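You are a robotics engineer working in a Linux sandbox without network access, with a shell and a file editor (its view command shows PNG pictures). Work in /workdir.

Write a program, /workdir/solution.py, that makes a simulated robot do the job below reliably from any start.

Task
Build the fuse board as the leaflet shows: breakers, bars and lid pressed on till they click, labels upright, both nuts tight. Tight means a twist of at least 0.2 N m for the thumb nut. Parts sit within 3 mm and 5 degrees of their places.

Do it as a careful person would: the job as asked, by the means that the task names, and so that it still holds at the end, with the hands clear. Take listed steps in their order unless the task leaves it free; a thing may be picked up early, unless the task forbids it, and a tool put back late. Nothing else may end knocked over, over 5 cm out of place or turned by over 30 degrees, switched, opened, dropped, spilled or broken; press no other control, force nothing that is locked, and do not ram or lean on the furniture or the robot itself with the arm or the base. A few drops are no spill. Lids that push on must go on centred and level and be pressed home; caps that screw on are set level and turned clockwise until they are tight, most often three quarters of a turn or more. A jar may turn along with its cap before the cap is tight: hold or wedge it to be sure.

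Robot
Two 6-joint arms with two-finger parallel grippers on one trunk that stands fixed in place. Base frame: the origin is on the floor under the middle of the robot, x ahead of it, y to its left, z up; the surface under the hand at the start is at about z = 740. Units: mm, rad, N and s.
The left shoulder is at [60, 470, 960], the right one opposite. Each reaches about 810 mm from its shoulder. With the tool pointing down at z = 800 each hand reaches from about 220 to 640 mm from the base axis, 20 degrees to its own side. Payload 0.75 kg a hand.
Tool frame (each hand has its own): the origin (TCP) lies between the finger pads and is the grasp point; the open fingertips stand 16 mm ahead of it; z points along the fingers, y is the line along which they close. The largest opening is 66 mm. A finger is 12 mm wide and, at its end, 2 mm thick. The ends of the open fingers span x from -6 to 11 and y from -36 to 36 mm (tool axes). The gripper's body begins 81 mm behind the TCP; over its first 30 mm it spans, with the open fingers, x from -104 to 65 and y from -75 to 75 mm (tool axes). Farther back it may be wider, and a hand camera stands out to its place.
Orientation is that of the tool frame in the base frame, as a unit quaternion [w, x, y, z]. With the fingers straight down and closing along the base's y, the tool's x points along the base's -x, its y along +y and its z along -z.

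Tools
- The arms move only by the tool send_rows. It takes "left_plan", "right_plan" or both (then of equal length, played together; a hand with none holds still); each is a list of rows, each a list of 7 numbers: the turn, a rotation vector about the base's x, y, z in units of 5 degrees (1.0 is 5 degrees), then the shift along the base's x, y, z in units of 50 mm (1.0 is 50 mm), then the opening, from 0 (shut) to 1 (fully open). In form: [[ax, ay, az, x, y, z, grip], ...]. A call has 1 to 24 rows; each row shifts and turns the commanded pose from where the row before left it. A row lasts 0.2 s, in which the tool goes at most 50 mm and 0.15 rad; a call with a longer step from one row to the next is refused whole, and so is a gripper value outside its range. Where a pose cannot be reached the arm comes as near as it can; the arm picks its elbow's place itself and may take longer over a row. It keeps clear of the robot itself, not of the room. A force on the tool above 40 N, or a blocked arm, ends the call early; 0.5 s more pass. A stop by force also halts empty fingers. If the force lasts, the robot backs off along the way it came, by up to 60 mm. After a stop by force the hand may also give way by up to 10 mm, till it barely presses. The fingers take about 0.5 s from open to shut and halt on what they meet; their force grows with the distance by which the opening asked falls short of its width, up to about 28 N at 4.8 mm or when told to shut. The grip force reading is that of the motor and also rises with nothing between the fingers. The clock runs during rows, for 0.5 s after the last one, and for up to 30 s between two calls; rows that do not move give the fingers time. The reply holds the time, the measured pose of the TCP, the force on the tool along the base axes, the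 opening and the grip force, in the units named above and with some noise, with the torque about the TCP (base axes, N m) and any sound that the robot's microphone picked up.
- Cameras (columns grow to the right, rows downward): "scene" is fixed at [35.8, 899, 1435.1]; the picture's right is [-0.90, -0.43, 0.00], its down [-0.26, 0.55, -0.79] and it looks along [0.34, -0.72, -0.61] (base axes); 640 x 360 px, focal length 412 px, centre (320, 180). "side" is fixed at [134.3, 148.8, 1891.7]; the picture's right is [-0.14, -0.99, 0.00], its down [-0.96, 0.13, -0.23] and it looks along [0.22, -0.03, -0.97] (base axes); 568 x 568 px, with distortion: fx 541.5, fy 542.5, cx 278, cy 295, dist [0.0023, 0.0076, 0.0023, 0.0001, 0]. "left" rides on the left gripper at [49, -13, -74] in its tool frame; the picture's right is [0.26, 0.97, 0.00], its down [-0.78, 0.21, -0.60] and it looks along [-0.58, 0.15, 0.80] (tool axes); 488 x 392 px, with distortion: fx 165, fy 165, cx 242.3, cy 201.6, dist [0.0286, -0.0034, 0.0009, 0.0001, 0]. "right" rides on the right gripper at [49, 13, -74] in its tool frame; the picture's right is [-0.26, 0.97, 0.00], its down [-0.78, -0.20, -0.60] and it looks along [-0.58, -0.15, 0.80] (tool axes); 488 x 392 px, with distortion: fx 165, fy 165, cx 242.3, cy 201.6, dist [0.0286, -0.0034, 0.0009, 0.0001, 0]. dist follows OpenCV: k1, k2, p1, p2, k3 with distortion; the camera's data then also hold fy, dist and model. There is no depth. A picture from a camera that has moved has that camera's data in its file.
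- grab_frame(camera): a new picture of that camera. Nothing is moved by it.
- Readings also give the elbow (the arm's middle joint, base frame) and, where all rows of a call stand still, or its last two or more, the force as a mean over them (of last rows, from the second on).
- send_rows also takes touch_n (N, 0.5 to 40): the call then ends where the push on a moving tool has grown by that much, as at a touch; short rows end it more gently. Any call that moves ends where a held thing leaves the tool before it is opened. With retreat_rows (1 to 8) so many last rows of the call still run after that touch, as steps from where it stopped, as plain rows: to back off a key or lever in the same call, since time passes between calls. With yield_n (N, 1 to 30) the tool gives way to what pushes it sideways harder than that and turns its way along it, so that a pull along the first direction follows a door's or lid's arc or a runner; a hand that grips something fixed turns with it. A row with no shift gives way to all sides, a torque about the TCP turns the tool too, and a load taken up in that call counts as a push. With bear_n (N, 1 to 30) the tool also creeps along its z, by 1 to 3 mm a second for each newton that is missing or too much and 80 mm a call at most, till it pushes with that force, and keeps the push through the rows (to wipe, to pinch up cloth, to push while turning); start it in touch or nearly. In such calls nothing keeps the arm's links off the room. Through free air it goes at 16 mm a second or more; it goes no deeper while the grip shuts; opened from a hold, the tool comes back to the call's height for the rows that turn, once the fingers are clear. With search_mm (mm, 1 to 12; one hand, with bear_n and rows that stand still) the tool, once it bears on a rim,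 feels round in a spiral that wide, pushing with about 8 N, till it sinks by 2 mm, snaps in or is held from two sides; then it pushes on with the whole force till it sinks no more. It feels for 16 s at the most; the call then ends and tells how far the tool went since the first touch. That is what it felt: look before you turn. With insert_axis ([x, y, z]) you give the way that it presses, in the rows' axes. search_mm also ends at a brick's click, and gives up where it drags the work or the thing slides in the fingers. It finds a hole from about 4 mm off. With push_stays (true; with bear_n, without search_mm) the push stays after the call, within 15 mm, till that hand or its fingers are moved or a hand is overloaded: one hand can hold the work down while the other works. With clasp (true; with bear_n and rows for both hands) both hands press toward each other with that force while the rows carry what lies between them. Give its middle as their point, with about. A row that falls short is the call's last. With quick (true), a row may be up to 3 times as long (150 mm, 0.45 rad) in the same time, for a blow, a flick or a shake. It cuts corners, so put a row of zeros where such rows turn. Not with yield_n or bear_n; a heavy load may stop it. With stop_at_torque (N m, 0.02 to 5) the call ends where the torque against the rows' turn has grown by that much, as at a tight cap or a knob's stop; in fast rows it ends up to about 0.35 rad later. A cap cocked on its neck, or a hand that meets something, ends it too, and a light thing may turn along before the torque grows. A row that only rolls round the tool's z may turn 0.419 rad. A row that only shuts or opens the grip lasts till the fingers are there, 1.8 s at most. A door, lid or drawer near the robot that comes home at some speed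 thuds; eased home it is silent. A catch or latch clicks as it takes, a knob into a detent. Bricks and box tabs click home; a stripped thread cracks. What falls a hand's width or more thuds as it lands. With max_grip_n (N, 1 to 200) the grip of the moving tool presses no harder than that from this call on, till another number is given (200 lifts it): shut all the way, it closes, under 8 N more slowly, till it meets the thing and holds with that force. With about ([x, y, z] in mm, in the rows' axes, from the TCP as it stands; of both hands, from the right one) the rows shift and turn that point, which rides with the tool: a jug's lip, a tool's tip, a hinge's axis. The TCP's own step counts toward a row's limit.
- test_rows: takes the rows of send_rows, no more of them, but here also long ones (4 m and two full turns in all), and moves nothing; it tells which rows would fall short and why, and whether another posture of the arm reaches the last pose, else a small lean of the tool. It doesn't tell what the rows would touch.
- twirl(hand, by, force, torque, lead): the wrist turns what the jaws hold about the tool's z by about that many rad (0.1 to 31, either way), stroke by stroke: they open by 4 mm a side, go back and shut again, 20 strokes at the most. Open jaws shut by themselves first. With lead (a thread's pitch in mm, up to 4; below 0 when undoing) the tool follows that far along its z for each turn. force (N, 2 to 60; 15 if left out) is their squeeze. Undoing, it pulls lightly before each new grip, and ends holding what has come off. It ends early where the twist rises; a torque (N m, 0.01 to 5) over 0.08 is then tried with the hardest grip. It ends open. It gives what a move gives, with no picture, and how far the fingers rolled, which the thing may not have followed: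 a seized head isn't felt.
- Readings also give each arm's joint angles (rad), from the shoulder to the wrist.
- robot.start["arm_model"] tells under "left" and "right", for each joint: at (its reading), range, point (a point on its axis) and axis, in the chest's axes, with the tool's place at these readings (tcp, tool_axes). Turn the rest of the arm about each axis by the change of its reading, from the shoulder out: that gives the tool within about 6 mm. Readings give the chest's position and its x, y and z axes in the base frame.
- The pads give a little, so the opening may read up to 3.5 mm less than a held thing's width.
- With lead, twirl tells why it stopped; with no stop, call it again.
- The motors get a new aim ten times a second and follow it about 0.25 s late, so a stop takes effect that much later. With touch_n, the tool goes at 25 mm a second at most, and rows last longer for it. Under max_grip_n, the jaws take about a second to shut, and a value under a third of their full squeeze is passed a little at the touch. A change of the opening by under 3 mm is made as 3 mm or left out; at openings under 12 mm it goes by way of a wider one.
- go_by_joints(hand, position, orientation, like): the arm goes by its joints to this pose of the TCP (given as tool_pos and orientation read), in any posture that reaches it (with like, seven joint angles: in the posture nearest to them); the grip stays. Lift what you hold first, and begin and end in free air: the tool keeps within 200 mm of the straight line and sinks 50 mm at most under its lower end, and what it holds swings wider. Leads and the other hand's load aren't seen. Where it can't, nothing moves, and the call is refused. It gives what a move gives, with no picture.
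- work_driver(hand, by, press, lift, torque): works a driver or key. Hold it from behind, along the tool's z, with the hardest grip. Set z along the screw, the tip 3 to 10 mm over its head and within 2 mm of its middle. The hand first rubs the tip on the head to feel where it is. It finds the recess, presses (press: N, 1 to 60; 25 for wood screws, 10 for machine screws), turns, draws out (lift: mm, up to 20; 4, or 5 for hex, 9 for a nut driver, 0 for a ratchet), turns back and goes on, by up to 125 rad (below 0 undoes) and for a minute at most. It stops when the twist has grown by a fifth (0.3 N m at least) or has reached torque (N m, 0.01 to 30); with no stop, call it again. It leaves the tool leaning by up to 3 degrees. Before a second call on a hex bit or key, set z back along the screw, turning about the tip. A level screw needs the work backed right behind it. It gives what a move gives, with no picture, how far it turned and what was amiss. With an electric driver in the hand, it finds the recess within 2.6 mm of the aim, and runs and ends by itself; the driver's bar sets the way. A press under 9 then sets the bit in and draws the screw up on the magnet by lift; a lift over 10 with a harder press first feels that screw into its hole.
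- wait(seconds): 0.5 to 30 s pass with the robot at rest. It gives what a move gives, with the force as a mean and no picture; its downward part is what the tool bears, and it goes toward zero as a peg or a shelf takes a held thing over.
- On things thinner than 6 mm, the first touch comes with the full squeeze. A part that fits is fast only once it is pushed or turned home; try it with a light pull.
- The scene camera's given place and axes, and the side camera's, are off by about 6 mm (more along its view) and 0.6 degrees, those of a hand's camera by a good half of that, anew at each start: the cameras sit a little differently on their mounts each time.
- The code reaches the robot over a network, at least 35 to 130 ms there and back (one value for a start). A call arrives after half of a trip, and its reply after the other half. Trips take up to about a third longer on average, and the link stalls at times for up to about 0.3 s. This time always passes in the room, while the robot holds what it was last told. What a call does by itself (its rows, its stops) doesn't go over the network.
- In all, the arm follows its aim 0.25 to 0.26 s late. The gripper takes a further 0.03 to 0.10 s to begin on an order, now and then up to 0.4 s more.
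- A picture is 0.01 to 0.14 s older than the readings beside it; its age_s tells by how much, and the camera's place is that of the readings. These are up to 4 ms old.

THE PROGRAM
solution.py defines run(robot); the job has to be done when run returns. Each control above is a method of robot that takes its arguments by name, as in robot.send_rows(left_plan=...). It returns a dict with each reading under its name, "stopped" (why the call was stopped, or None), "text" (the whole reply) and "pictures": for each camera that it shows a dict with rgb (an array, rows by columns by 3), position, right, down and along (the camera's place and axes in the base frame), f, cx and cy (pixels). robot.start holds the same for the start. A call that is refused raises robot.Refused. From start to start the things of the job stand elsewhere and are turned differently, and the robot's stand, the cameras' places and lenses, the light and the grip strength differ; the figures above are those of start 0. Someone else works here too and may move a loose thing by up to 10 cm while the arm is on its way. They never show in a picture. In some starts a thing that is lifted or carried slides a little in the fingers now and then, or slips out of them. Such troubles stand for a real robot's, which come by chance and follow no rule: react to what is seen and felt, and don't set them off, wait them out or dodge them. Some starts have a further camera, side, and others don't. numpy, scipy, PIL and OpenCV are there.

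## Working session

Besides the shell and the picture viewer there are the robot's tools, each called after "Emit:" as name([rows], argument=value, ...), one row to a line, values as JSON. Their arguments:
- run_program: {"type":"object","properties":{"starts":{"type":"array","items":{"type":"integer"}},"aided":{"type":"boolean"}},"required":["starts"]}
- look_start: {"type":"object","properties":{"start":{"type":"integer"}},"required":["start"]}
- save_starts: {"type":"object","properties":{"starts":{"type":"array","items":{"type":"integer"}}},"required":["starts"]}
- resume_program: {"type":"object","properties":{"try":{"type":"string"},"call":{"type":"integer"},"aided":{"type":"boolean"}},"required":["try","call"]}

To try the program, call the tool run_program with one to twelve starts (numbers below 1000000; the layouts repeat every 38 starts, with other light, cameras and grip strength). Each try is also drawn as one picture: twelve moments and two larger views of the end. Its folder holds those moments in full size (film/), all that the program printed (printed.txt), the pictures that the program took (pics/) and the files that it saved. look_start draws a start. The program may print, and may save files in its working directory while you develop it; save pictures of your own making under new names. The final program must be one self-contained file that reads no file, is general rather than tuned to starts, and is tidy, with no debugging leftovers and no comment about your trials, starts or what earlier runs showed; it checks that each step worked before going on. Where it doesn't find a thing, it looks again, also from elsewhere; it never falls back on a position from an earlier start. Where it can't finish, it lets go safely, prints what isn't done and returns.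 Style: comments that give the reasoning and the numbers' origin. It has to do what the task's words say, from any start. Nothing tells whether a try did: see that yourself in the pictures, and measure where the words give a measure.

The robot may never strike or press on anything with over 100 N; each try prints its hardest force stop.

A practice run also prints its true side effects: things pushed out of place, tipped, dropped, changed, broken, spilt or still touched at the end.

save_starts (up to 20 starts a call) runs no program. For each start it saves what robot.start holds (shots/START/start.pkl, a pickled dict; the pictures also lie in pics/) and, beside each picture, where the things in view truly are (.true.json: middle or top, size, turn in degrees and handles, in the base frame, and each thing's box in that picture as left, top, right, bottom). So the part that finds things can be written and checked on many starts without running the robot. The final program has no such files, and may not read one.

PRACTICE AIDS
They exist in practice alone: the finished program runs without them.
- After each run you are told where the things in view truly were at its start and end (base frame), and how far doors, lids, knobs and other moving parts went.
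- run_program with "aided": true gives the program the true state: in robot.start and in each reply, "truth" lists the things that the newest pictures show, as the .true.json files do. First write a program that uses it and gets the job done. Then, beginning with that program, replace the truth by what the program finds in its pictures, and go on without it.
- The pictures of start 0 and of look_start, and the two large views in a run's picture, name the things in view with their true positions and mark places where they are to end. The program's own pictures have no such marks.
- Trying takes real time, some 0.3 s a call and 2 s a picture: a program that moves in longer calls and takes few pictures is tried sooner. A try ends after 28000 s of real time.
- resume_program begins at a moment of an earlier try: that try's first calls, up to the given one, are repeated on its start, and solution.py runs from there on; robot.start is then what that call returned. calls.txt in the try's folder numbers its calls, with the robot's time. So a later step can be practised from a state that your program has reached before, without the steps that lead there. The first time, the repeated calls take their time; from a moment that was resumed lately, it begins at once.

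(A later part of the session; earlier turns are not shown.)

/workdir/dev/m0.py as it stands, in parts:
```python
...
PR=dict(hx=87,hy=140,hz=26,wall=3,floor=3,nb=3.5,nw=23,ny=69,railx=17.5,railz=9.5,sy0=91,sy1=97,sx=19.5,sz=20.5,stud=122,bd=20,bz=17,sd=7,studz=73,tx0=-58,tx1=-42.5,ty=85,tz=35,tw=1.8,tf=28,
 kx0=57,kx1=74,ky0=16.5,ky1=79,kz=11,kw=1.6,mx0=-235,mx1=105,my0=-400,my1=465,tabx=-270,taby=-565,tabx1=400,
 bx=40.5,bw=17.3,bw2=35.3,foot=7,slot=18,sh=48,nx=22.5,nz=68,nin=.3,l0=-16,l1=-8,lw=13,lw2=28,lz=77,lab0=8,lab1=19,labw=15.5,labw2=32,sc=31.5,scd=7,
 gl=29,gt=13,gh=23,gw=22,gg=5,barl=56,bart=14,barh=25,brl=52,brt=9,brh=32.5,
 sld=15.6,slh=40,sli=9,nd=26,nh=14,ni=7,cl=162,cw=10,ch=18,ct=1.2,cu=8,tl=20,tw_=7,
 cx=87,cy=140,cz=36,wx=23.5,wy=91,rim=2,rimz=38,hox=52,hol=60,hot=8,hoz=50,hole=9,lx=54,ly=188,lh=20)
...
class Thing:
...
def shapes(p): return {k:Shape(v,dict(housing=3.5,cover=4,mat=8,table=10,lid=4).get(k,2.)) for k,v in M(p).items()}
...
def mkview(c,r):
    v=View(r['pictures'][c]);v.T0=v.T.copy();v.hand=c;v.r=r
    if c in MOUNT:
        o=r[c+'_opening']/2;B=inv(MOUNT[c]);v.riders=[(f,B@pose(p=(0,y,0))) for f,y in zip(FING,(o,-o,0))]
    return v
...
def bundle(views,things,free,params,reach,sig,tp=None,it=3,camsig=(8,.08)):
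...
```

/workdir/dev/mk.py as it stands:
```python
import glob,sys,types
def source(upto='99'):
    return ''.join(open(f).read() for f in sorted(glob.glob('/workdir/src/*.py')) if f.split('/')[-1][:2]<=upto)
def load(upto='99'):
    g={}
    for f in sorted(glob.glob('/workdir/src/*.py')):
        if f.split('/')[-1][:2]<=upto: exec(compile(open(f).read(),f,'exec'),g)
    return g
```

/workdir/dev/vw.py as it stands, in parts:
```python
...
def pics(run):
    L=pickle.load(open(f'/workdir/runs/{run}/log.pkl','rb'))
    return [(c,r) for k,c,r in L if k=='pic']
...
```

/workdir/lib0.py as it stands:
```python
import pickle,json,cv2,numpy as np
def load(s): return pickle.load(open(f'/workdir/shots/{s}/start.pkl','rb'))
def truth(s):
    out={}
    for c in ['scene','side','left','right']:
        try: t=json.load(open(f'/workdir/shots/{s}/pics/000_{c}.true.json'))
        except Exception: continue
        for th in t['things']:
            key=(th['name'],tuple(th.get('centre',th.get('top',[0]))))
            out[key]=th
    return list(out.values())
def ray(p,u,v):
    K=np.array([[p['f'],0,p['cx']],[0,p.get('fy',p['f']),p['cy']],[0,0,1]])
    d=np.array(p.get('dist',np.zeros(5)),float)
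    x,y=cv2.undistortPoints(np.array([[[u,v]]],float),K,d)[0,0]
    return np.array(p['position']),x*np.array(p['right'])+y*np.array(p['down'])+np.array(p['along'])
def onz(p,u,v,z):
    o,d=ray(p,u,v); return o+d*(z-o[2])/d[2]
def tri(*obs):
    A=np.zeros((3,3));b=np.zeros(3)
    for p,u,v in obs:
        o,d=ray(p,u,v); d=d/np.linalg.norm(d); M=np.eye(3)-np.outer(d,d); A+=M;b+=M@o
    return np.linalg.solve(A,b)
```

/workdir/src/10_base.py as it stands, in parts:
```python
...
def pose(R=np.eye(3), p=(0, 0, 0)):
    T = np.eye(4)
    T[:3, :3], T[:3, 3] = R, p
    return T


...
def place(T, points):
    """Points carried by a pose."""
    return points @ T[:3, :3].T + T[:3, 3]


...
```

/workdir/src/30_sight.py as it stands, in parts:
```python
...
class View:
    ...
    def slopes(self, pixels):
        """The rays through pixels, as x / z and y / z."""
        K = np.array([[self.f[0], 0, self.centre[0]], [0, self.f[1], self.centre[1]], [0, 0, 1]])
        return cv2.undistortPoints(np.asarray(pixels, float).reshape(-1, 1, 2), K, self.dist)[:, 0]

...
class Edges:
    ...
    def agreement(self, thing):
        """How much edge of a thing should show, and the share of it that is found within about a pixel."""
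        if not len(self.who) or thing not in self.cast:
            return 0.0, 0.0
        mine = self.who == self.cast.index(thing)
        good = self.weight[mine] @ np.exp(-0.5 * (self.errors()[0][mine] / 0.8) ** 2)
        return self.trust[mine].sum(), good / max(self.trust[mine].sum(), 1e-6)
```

View /workdir/v/a.png

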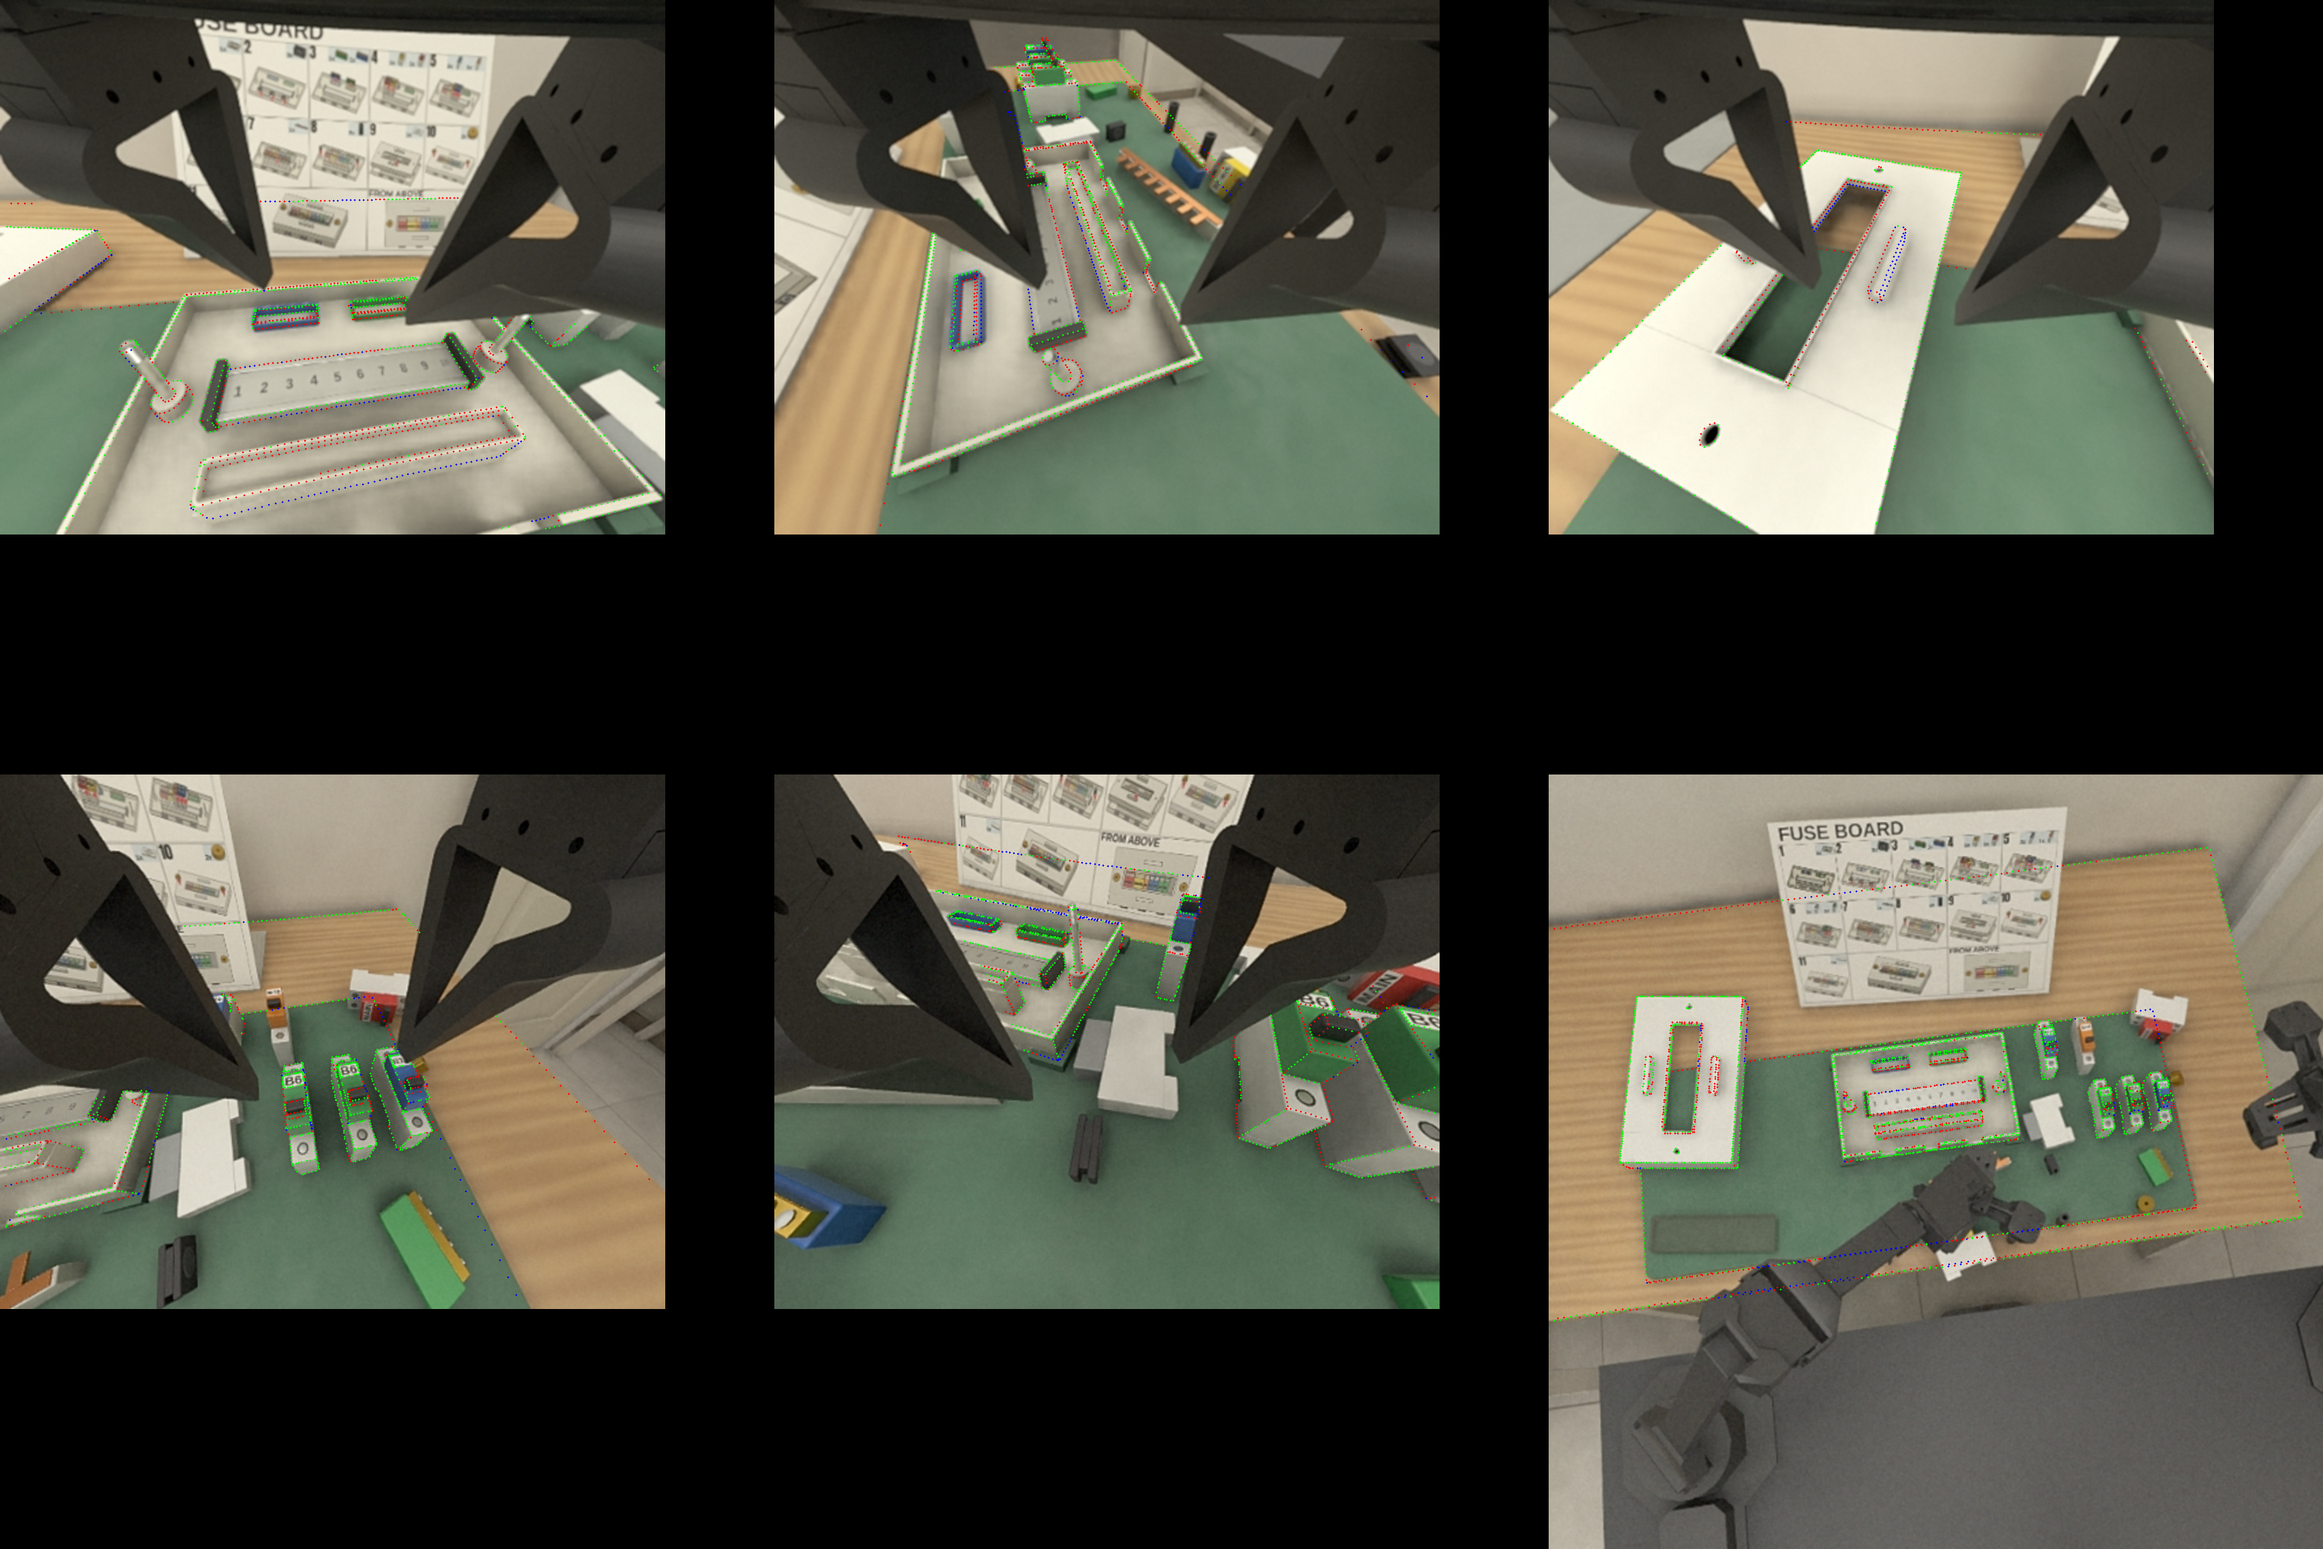

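```bash
cd /workdir; cat > dev/t2.py <<'E'
from m0 import *;from vw import pics,sheet;import time
P=pics('004_start0');S=shapes(PR);org=np.array([530,100,748.])
V=[mkview(*p) for p in P]
for v,T in zip(V,pickle.load(open('/workdir/dev/camT.pkl','rb'))): v.T=T;v.T1=T.copy()
def TH(k,c,R=np.eye(3),sig=(1,1,1,.1,.1,.1)):
    t=Thing(k,pose(R,np.array(c)-R@S[k].middle),S[k]);t.T0=t.T.copy();t.sig=sig;return t
Rz=lambda a:rot(Z*a*DEG);Rx=lambda a:rot(X*a*DEG);Ry=lambda a:rot(Y*a*DEG)
W=[Thing(k,pose(p=org),S[k]) for k in('table','mat','housing')]
lying=[Rx(90),Rx(-90)]
todo=[('main',(611,-299,765.7),lying,[35,37,38,39]),('trip',(281,76,763),[Rx(a) for a in(79,101,-79,-101)],[26,28,29,30]),('blank',(460,-88,756.7),lying,[33,43,44,46]),
 ('neutral',(333,30,765),[np.eye(3)],[26,42,44,46]),('earth',(367,-247,755),[Ry(90)],[33,40,41]),('grommet',(392,-84,759.5),[np.eye(3)],[9,33,43,46]),('grommet',(276,282,746.5),[Ry(90)],[24,25,30]),
 ('grommet',(286,189,756),[Rx(22),Ry(22)],[24,25,30]),('orange',(588,-203,756.7),lying,[37,38,48]),('comb',(385,100,757),[np.eye(3)],[1,7,9,27,28,44]),('lid',(362,455,758),[np.eye(3)],[0,21,22,23,29])]
out=[]
for k,c,ups,vs in todo:
    vs=[V[i] for i in vs];best=[]
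    for U in ups:
      for yaw in range(0,360,15):
        t=TH(k,c,Rz(yaw)@U,sig=(1,1,1,.05,.05,.2) if k not in('comb','lid') else (15,15,2,.01,.01,.2))
        try:
            for reach,sig in((9,5),(5,2),(3,1)): Es,m,_=bundle(vs,lambda v:[t],[t],[],reach,sig,camsig=(.01,.0001),it=2)
        except ValueError: continue
        a=np.array([E.agreement(t) for E in Es]);best.append(((a[:,0]@a[:,1])/a[:,0].sum(),yaw,t))
    best.sort(key=lambda b:-b[0]);t=best[0][2];print(k,[(round(b[0],2),b[1]) for b in best[:4]],place(t.T,S[k].middle).round(1),flush=True);out.append((k,t.T))
pickle.dump(out,open('/workdir/dev/objT.pkl','wb'))
from lib0 import onz
for i,uv,z in((38,(142,338),754),(42,(392,252),762)):
    v=V[i];d=v.T[:3,:3]@np.r_[v.slopes([487-uv[0],391-uv[1]])[0],1];print(v.T[:3,3]+d*(z-v.T[2,3])/d[2])
E
time python3 dev/t2.py
```

```text
main [(np.float64(0.47), 75), (np.float64(0.44), 255), (np.float64(0.4), 240), (np.float64(0.33), 60)] [ 611.8 -298.9  763.3]
trip [(np.float64(0.62), 285), (np.float64(0.43), 105), (np.float64(0.29), 285), (np.float64(0.29), 90)] [280.2  75.3 759.8]
blank [(np.float64(0.77), 15), (np.float64(0.77), 195), (np.float64(0.77), 0), (np.float64(0.76), 180)] [460.5 -87.8 754.9]
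neutral [(np.float64(0.41), 0), (np.float64(0.41), 180), (np.float64(0.23), 345), (np.float64(0.23), 165)] [331.4  29.8 766.8]
earth [(np.float64(0.59), 285), (np.float64(0.38), 300), (np.float64(0.34), 270), (np.float64(0.2), 105)] [ 367.1 -247.8  753.9]
grommet [(np.float64(0.69), 105), (np.float64(0.69), 285), (np.float64(0.68), 90), (np.float64(0.68), 270)] [392.2 -83.6 757.6]
grommet [(np.float64(0.47), 165), (np.float64(0.46), 345), (np.float64(0.38), 330), (np.float64(0.38), 150)] [274.6 283.9 749.6]
grommet [(np.float64(0.56), 255), (np.float64(0.36), 240), (np.float64(0.33), 165), (np.float64(0.32), 345)] [283.6 190.7 756.5]
orange [(np.float64(0.5), 345), (np.float64(0.46), 165), (np.float64(0.39), 0), (np.float64(0.37), 180)] [ 588.2 -198.7  752.6]
comb [(np.float64(0.23), 15), (np.float64(0.13), 0), (np.float64(0.11), 210), (np.float64(0.11), 30)] [384.8  98.8 760. ]
lid [(np.float64(0.21), 165), (np.float64(0.2), 345), (np.float64(0.19), 0), (np.float64(0.19), 180)] [355.5 451.5 761.2]
[ 508.38876549 -315.64281322  754.        ]
[ 306.16564736 -217.2792628   762.        ]
real	0m16.744s
user	0m19.365s
sys	0m0.239s
```

```bash
cd /workdir; ls; ls dev src runs; cat src/10_base.py src/20_shape.py src/30_sight.py
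```

```text
dev
lib0.py
pics
runs
shots
solution.py
src
start0
v
dev:
__pycache__
ba0.py
camT.pkl
k0.py
m0.py
mk.py
objT.pkl
t1.py
t2.py
vw.py

runs:
003_start0
004_start0

src:
10_base.py
20_shape.py
30_sight.py
import itertools

import cv2
import numpy as np
from scipy.spatial import ConvexHull
from scipy.spatial.transform import Rotation

X, Y, Z = np.eye(3)
DEG = np.pi / 180
norm = np.linalg.norm


# ---------------------------------------------------------------- poses

def rot(vector):
    """Matrix of a rotation vector."""
    return cv2.Rodrigues(np.asarray(vector, float))[0]


def turn_of(R):
    """Rotation vector of a matrix, or of the matrix in a pose."""
    return Rotation.from_matrix(R[..., :3, :3]).as_rotvec()


def pose(R=np.eye(3), p=(0, 0, 0)):
    T = np.eye(4)
    T[:3, :3], T[:3, 3] = R, p
    return T


def inv(T):
    return pose(T[:3, :3].T, -T[:3, :3].T @ T[:3, 3])


def place(T, points):
    """Points carried by a pose."""
    return points @ T[:3, :3].T + T[:3, 3]


def nudged(T, step):
    """A pose shifted by step[:3] and turned about its own origin by step[3:], in the outer frame's axes."""
    return pose(rot(step[3:]) @ T[:3, :3], T[:3, 3] + step[:3])


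def shifted(T, shift):
    return pose(T[:3, :3], T[:3, 3] + shift)


def gap(A, B):
    """The step that nudges A into B."""
    return np.r_[B[:3, 3] - A[:3, 3], turn_of(B[:3, :3] @ A[:3, :3].T)]


def unit(v):
    return v / np.maximum(norm(v, axis=-1, keepdims=True), 1e-9)


def dot(a, b):
    return np.einsum('...i,...i', a, b)


# ---------------------------------------------------------------- shapes

# Colours (RGB) of faces that look up, in a picture whose colour cast has been taken out.
PAINT = {
    'none': (120, 120, 120), 'mat': (66, 108, 76), 'wood': (185, 140, 88), 'white': (215, 212, 200),
    'black': (42, 42, 42), 'red': (190, 45, 42), 'yellow': (220, 185, 45), 'orange': (220, 118, 30),
    'blue': (55, 92, 165), 'green': (55, 135, 65), 'grey': (150, 150, 156), 'copper': (205, 120, 55),
    'brass': (170, 130, 35), 'steel': (175, 178, 172), 'smoke': (80, 92, 72), 'hole': (14, 14, 14),
}
COLOUR = {name: k for k, name in enumerate(PAINT)}
RGB = np.array(list(PAINT.values()), np.float32)
MOST_FACES = 14


def box(xs, ys, zs, colour, solid=True):
    """A box by its spans; a lone number is a width about zero. What isn't solid is only print on a face."""
    spans = [(-s / 2, s / 2) if np.isscalar(s) else s for s in (xs, ys, zs)]
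    return np.array(list(itertools.product(*spans)), float), colour, solid


def rod(a, b, across, span, colour, axis=2, solid=True):
    """A cylinder along an axis as a prism of 12 sides, whose flats and corners miss the circle alike."""
    angle = np.arange(12) * np.pi / 6
    ring = np.c_[np.cos(angle), np.sin(angle)] * across / 2 * 1.017 + (a, b)
    return np.vstack([np.insert(ring, axis, end, 1) for end in span]), colour, solid


class Shape:
    """A union of convex pieces, with points along its edges, which are what is sought in pictures."""

    def __init__(self, pieces, step=2.5):
        self.corners = [corners for corners, _, _ in pieces]
        self.colour = np.array([COLOUR[colour] for _, colour, _ in pieces])
        self.solid = np.array([solid for _, _, solid in pieces])
        self.step = step
        self.faces = [self.faces_of(corners) for corners in self.corners]
        self.count = np.array([len(faces) for faces in self.faces])
        self.planes = np.array([np.resize(faces, (MOST_FACES, 4)) for faces in self.faces], np.float32)
        spans = [np.c_[corners.min(0), corners.max(0)] for corners in self.corners]
        self.boxes = np.array([list(itertools.product(*span)) for span in spans])
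        everything = np.vstack([c for c, solid in zip(self.corners, self.solid) if solid])
        self.hull = everything[ConvexHull(everything).vertices]
        self.middle = (everything.min(0) + everything.max(0)) / 2
        self.radius = norm(self.hull - self.middle, axis=1).max()
        self.sample_edges()

    @staticmethod
    def faces_of(corners):
        planes = ConvexHull(corners).equations
        return planes[np.unique(planes.round(4) + 0.0, axis=0, return_index=True)[1]]

    def heights(self, points):
        """How far each point lies outside each piece, by its nearest face; below zero it is inside."""
        flat = self.planes.reshape(-1, 4)
        return (points @ flat[:, :3].T + flat[:, 3]).reshape(len(points), -1, MOST_FACES).max(2)

    def colour_at(self, points):
        """Colour of the last piece that holds each point, or -1."""
        inside = self.heights(points) < 0
        last = inside.shape[1] - 1 - inside[:, ::-1].argmax(1)
        return np.where(inside.any(1), self.colour[last], -1)

    def sample_edges(self):
        rows, first = [], 0
        for corners, faces in zip(self.corners, self.faces):
            touching = np.abs(corners @ faces[:, :3].T + faces[:, 3]) < 1e-3
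            for f, g in itertools.combinations(range(len(faces)), 2):
                ends = np.flatnonzero(touching[:, f] & touching[:, g])
                if len(ends) == 2:
                    length = norm(corners[ends[0]] - corners[ends[1]])
                    n = int(length / self.step + 0.8) if length < 1 else max(1, round(length / self.step))
                    rows += [(*(ends + first), (k + .5) / n, length / n, *faces[f, :3], *faces[g, :3])
                             for k in range(n)]
            first += len(corners)
        rows = np.array(rows)
        corners = np.vstack(self.corners)
        a, b = corners[rows[:, 0].astype(int)], corners[rows[:, 1].astype(int)]
        points, n1, n2 = a + (b - a) * rows[:, 2:3], rows[:, 4:7], rows[:, 7:10]
        # The four quarters round an edge tell a true edge from a buried one or a seam in a plain face.
        own, one, two, out = (self.colour_at(points + 0.03 * (s * n1 + t * n2))
                              for s, t in ((-1, -1), (1, -1), (-1, 1), (1, 1)))
        buried = (one >= 0) & (two >= 0) & (out >= 0)
        seam = (out < 0) & (((one == own) & (two < 0)) | ((two == own) & (one < 0)))
        smooth = dot(n1, n2) > 0.8
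        keep = ~buried & (~seam | smooth)
        keep &= np.isin(np.arange(len(rows)), np.unique(points.round(2), axis=0, return_index=True)[1])
        self.recipe = rows[keep, :3]
        self.points, self.along, self.lengths = points[keep], unit(b - a)[keep], rows[keep, 3]
        self.n1, self.n2, self.smooth = n1[keep], n2[keep], smooth[keep]
        self.hollow = (out >= 0)[keep]


# ---------------------------------------------------------------- pictures

class View:
    """One picture and the pose T of its camera (x to the right, y down, z along the view)."""

    def __init__(self, picture):
        self.raw = np.asarray(picture['rgb'], np.float32)
        self.height, self.width = self.raw.shape[:2]
        axes = np.array([picture['right'], picture['down'], picture['along']], float).T
        self.T = pose(Rotation.from_matrix(axes).as_matrix(), picture['position'])
        self.f = np.array([picture['f'], picture.get('fy', picture['f'])], float)
        self.centre = np.array([picture['cx'], picture['cy']], float)
        self.dist = np.array(picture.get('dist', np.zeros(5)), float)
        self.riders = []        # (thing, pose in the camera's frame) of the fingers and of what they hold
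        self.prior = None       # (pose, weights) that the camera is expected at
        self.balance(np.ones(3))

    def balance(self, gain):
        self.gain = gain
        self.image = cv2.GaussianBlur(self.raw, (0, 0), 0.6) * gain.astype(np.float32)

    def pixels(self, points):
        """Pixels of points in the camera's frame; those far out of view stay out of it."""
        xy = points[..., :2] / np.maximum(points[..., 2:], 1e-3)
        x, y = xy[..., 0], xy[..., 1]
        k1, k2, p1, p2, k3 = self.dist
        r2 = np.minimum(x * x + y * y, 4.5)
        radial = 1 + r2 * (k1 + r2 * (k2 + r2 * k3))
        skew = 2 * np.clip(x * y, -2.25, 2.25)
        bent = np.stack([x * radial + p1 * skew + p2 * (r2 + 2 * np.minimum(x * x, 4.5)),
                         y * radial + p2 * skew + p1 * (r2 + 2 * np.minimum(y * y, 4.5))], -1)
        return bent * self.f + self.centre

    def project(self, points):
        return self.pixels(place(inv(self.T), points))

    def slopes(self, pixels):
        """The rays through pixels, as x / z and y / z."""
        K = np.array([[self.f[0], 0, self.centre[0]], [0, self.f[1], self.centre[1]], [0, 0, 1]])
        return cv2.undistortPoints(np.asarray(pixels, float).reshape(-1, 1, 2), K, self.dist)[:, 0]

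    def shows(self, pixels, margin=3):
        return ((pixels >= margin) & (pixels <= (self.width - 1 - margin, self.height - 1 - margin))).all(-1)

    def read(self, pixels, image=None):
        """Interpolated values at an array (rows, columns, 2) of pixels."""
        return cv2.remap(self.image if image is None else image, pixels.astype(np.float32), None,
                         cv2.INTER_LINEAR, borderMode=cv2.BORDER_REPLICATE)

    def cast_of(self, things):
        """(thing, pose in the camera's frame) for the given loose things and all that rides with the camera."""
        back, riding = inv(self.T), [thing for thing, _ in self.riders]
        return [(t, back @ t.T) for t in things if t not in riding and t.T is not None] + self.riders


def trace(cast, slopes):
    """Depth, index in the cast (-1 for none), colour and normal of what each ray meets first."""
    slopes = slopes.astype(np.float32)
    rays = np.c_[slopes, np.ones(len(slopes), np.float32)]
    depth = np.full(len(rays), np.inf, np.float32)
    who, colour = np.full(len(rays), -1), np.zeros(len(rays), int)
    normal = np.zeros((len(rays), 3), np.float32)
    for index, (thing, T) in enumerate(cast):
        shape = thing.shape
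        corners = place(T, shape.boxes)
        flat = corners[..., :2] / np.maximum(corners[..., 2:], 0.1)
        low, high = flat.min(1), flat.max(1)
        ahead = corners[..., 2] > 0.1
        # A piece that reaches behind the camera may show anywhere, one wholly behind it nowhere.
        low[~ahead.all(1)], high[~ahead.all(1)] = -9, 9
        low[~ahead.any(1)], high[~ahead.any(1)] = 9, -9
        near = np.flatnonzero(((slopes > low.min(0)) & (slopes < high.max(0))).all(1))
        x, y = slopes[near, :1], slopes[near, 1:]
        ray, piece = np.nonzero((x > low[:, 0]) & (x < high[:, 0]) & (y > low[:, 1]) & (y < high[:, 1]))
        ray = near[ray]
        normals = shape.planes[..., :3] @ T[:3, :3].T.astype(np.float32)
        offsets = normals @ T[:3, 3].astype(np.float32) - shape.planes[..., 3]
        for group, faces in ((shape.count[piece] <= 6, 6), (shape.count[piece] > 6, MOST_FACES)):
            r, p = ray[group], piece[group]
            if not len(r):
                continue
            rate = np.einsum('kfi,ki->kf', normals[p, :faces], rays[r])
            reach = offsets[p, :faces] / np.where(np.abs(rate) < 1e-9, 1e-9, rate)
            entry = np.where(rate < 0, reach, -np.inf)
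            face, enter = entry.argmax(1), entry.max(1)
            hits = np.flatnonzero((enter < np.where(rate >= 0, reach, np.inf).min(1)) & (enter > 0)
                                  & (enter < depth[r]))
            hits = hits[np.argsort(-enter[hits])]       # the nearest hit is written last
            r, p = r[hits], p[hits]
            depth[r], who[r], colour[r], normal[r] = enter[hits], index, shape.colour[p], normals[p, face[hits]]
    return depth, who, colour, normal


class Edges:
    """The points on the edges of the sought things that a view should show, and the step in colour at each."""

    def __init__(self, view, things, sought):
        self.view = view
        cast = view.cast_of(things)
        self.cast = [thing for thing, _ in cast]
        found = [(np.zeros(0, int), np.zeros(0, int), np.zeros((0, 3)), np.zeros((0, 3)), np.zeros(0))]
        for index, (thing, T) in enumerate(cast):
            if thing not in sought:
                continue
            shape = thing.shape
            points, eye = place(T, shape.points), inv(T)[:3, 3] - shape.points
            front1, front2 = dot(shape.n1, eye) > 0, dot(shape.n2, eye) > 0
            along = shape.along @ T[:3, :3].T
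            run = (along[:, :2] - points[:, :2] * along[:, 2:] / np.maximum(points[:, 2:], 1))
            span = norm(run, axis=1) * shape.lengths * view.f[0] / np.maximum(points[:, 2], 1)
            # Points closer than 2.5 px tell the same, so they are thinned, evenly by the golden ratio.
            spaced = np.arange(len(span)) * 0.618034 % 1 < span / 2.5
            keep = np.flatnonzero(np.where(shape.smooth, front1 != front2, front1 | front2 | shape.hollow)
                                  & spaced & (points[:, 2] > 8) & view.shows(view.pixels(points)))
            found.append((np.full(len(keep), index), keep, points[keep], along[keep], span[keep]))
        who, sample, points, along, span = (np.concatenate(column) for column in zip(*found))
        slopes = points[:, :2] / points[:, 2:]
        across = unit(along[:, :2] - slopes * along[:, 2:])[:, ::-1] * (-1, 1)
        aside = across * 1.0 / view.f[0]
        depth, met, colour, normal = (a.reshape(3, len(who), *a.shape[1:]) for a in
                                      trace(cast, np.vstack([slopes, slopes - aside, slopes + aside])))
        # Light comes from above: an upright face has about 0.65 of the brightness of a level one.
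        shade = 0.65 + 0.35 * np.clip(normal[1:] @ view.T[2, :3], -0.3, 1)
        tones = RGB[colour[1:]] * shade[..., None]
        step = tones[1] - tones[0]
        plain = np.array([t.plain for t in self.cast] + [True])[met[1:]]
        hidden = np.minimum(depth[1], depth[2]) < points[:, 2] * 0.85
        crease = (dot(normal[1], normal[2]) < 0.8) | (np.abs(np.minimum(depth[1], 9e3) - depth[2]) > 6)
        sure = (norm(step, axis=1) > 28) & (met[1:] >= 0).all(0)
        keep = ((depth[0] > points[:, 2] - 0.6) & ((met[1] == who) | (met[2] == who)) & (sure | crease)
                & (plain | (met[1:] == who)).all(0) & ~hidden)
        self.who, self.sample = who[keep], sample[keep]
        self.expected = np.where(sure[:, None], unit(step), 0)[keep]
        self.tones, self.sure = tones[:, keep], sure[keep]
        same = colour[1] == colour[2]
        self.trust = (np.where(same, np.where(sure, 0.5, 0.2), 1.0) * np.where(sure | same, 1, 0.4))[keep]
        self.local, self.heading = np.zeros((2, len(self.who), 3))
        for index in np.unique(self.who):
            mine, shape = self.who == index, self.cast[index].shape
            self.local[mine], self.heading[mine] = shape.points[self.sample[mine]], shape.along[self.sample[mine]]

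    def now(self):
        """The points and their edges' directions in the camera's frame, at the present poses."""
        poses = dict(self.view.cast_of(self.cast))
        T = np.array([poses[thing] for thing in self.cast])[self.who]
        return (np.einsum('kij,kj->ki', T[:, :3, :3], self.local) + T[:, :3, 3],
                np.einsum('kij,kj->ki', T[:, :3, :3], self.heading))

    def match(self, reach):
        """Looks for each edge within reach px across it, and takes the strongest near step of the right colour."""
        view = self.view
        points, along = self.now()
        start = view.pixels(points)
        tangent = unit(view.pixels(points + along * 0.2) - start)
        self.across = tangent[:, ::-1] * (-1, 1)
        self.target, self.weight = start, np.zeros(len(start))
        if not len(start):
            return
        offsets = np.arange(-reach - 1, reach + 1.1, 0.5)
        line = start[:, None] + offsets[:, None] * self.across[:, None]
        profile = sum(view.read(line + tangent[:, None] * k) for k in (-1.2, 0, 1.2)) / 3
        change = profile[:, 2:] - profile[:, :-2]
        size = norm(change, axis=2)
        towards = dot(change, self.expected[:, None])
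        # Steps count relative to the brightness, so that a dark edge can stand beside a bright one.
        strength = np.where(self.sure[:, None], towards * np.clip(towards / (size + 1e-6), 0, 1) ** 2, size)
        level = np.sqrt(profile[:, 1:-1].mean(2) + 20) / 11
        middle, offsets = strength[:, 1:-1], offsets[2:-2]
        peak = (middle >= strength[:, :-2]) & (middle > strength[:, 2:]) & view.shows(line[:, 2:-2], 1)
        merit = np.sqrt(np.clip(middle / level[:, 1:-1], 0, 30)) * np.exp(-0.5 * (offsets / (0.8 * reach)) ** 2)
        best = np.where(peak, merit, 0).argmax(1)
        k = np.arange(len(best))
        left, top, right = strength[k, best], strength[k, best + 1], strength[k, best + 2]
        shift = offsets[best] + 0.25 * np.clip((left - right) / np.minimum(left - 2 * top + right, -1e-6), -1, 1)
        self.target = start + shift[:, None] * self.across
        # Grain makes steps of up to about 3 grey levels a pixel; from 10 on an edge is beyond doubt.
        self.clear = peak[k, best] * np.clip((top / level[k, best + 1] - 3) / 7, 0, 1)
        self.weight = self.trust * self.clear

    def errors(self):
        points = self.now()[0]
        return dot(self.view.pixels(points) - self.target, self.across), points

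    def agreement(self, thing):
        """How much edge of a thing should show, and the share of it that is found within about a pixel."""
        if not len(self.who) or thing not in self.cast:
            return 0.0, 0.0
        mine = self.who == self.cast.index(thing)
        good = self.weight[mine] @ np.exp(-0.5 * (self.errors()[0][mine] / 0.8) ** 2)
        return self.trust[mine].sum(), good / max(self.trust[mine].sum(), 1e-6)
```

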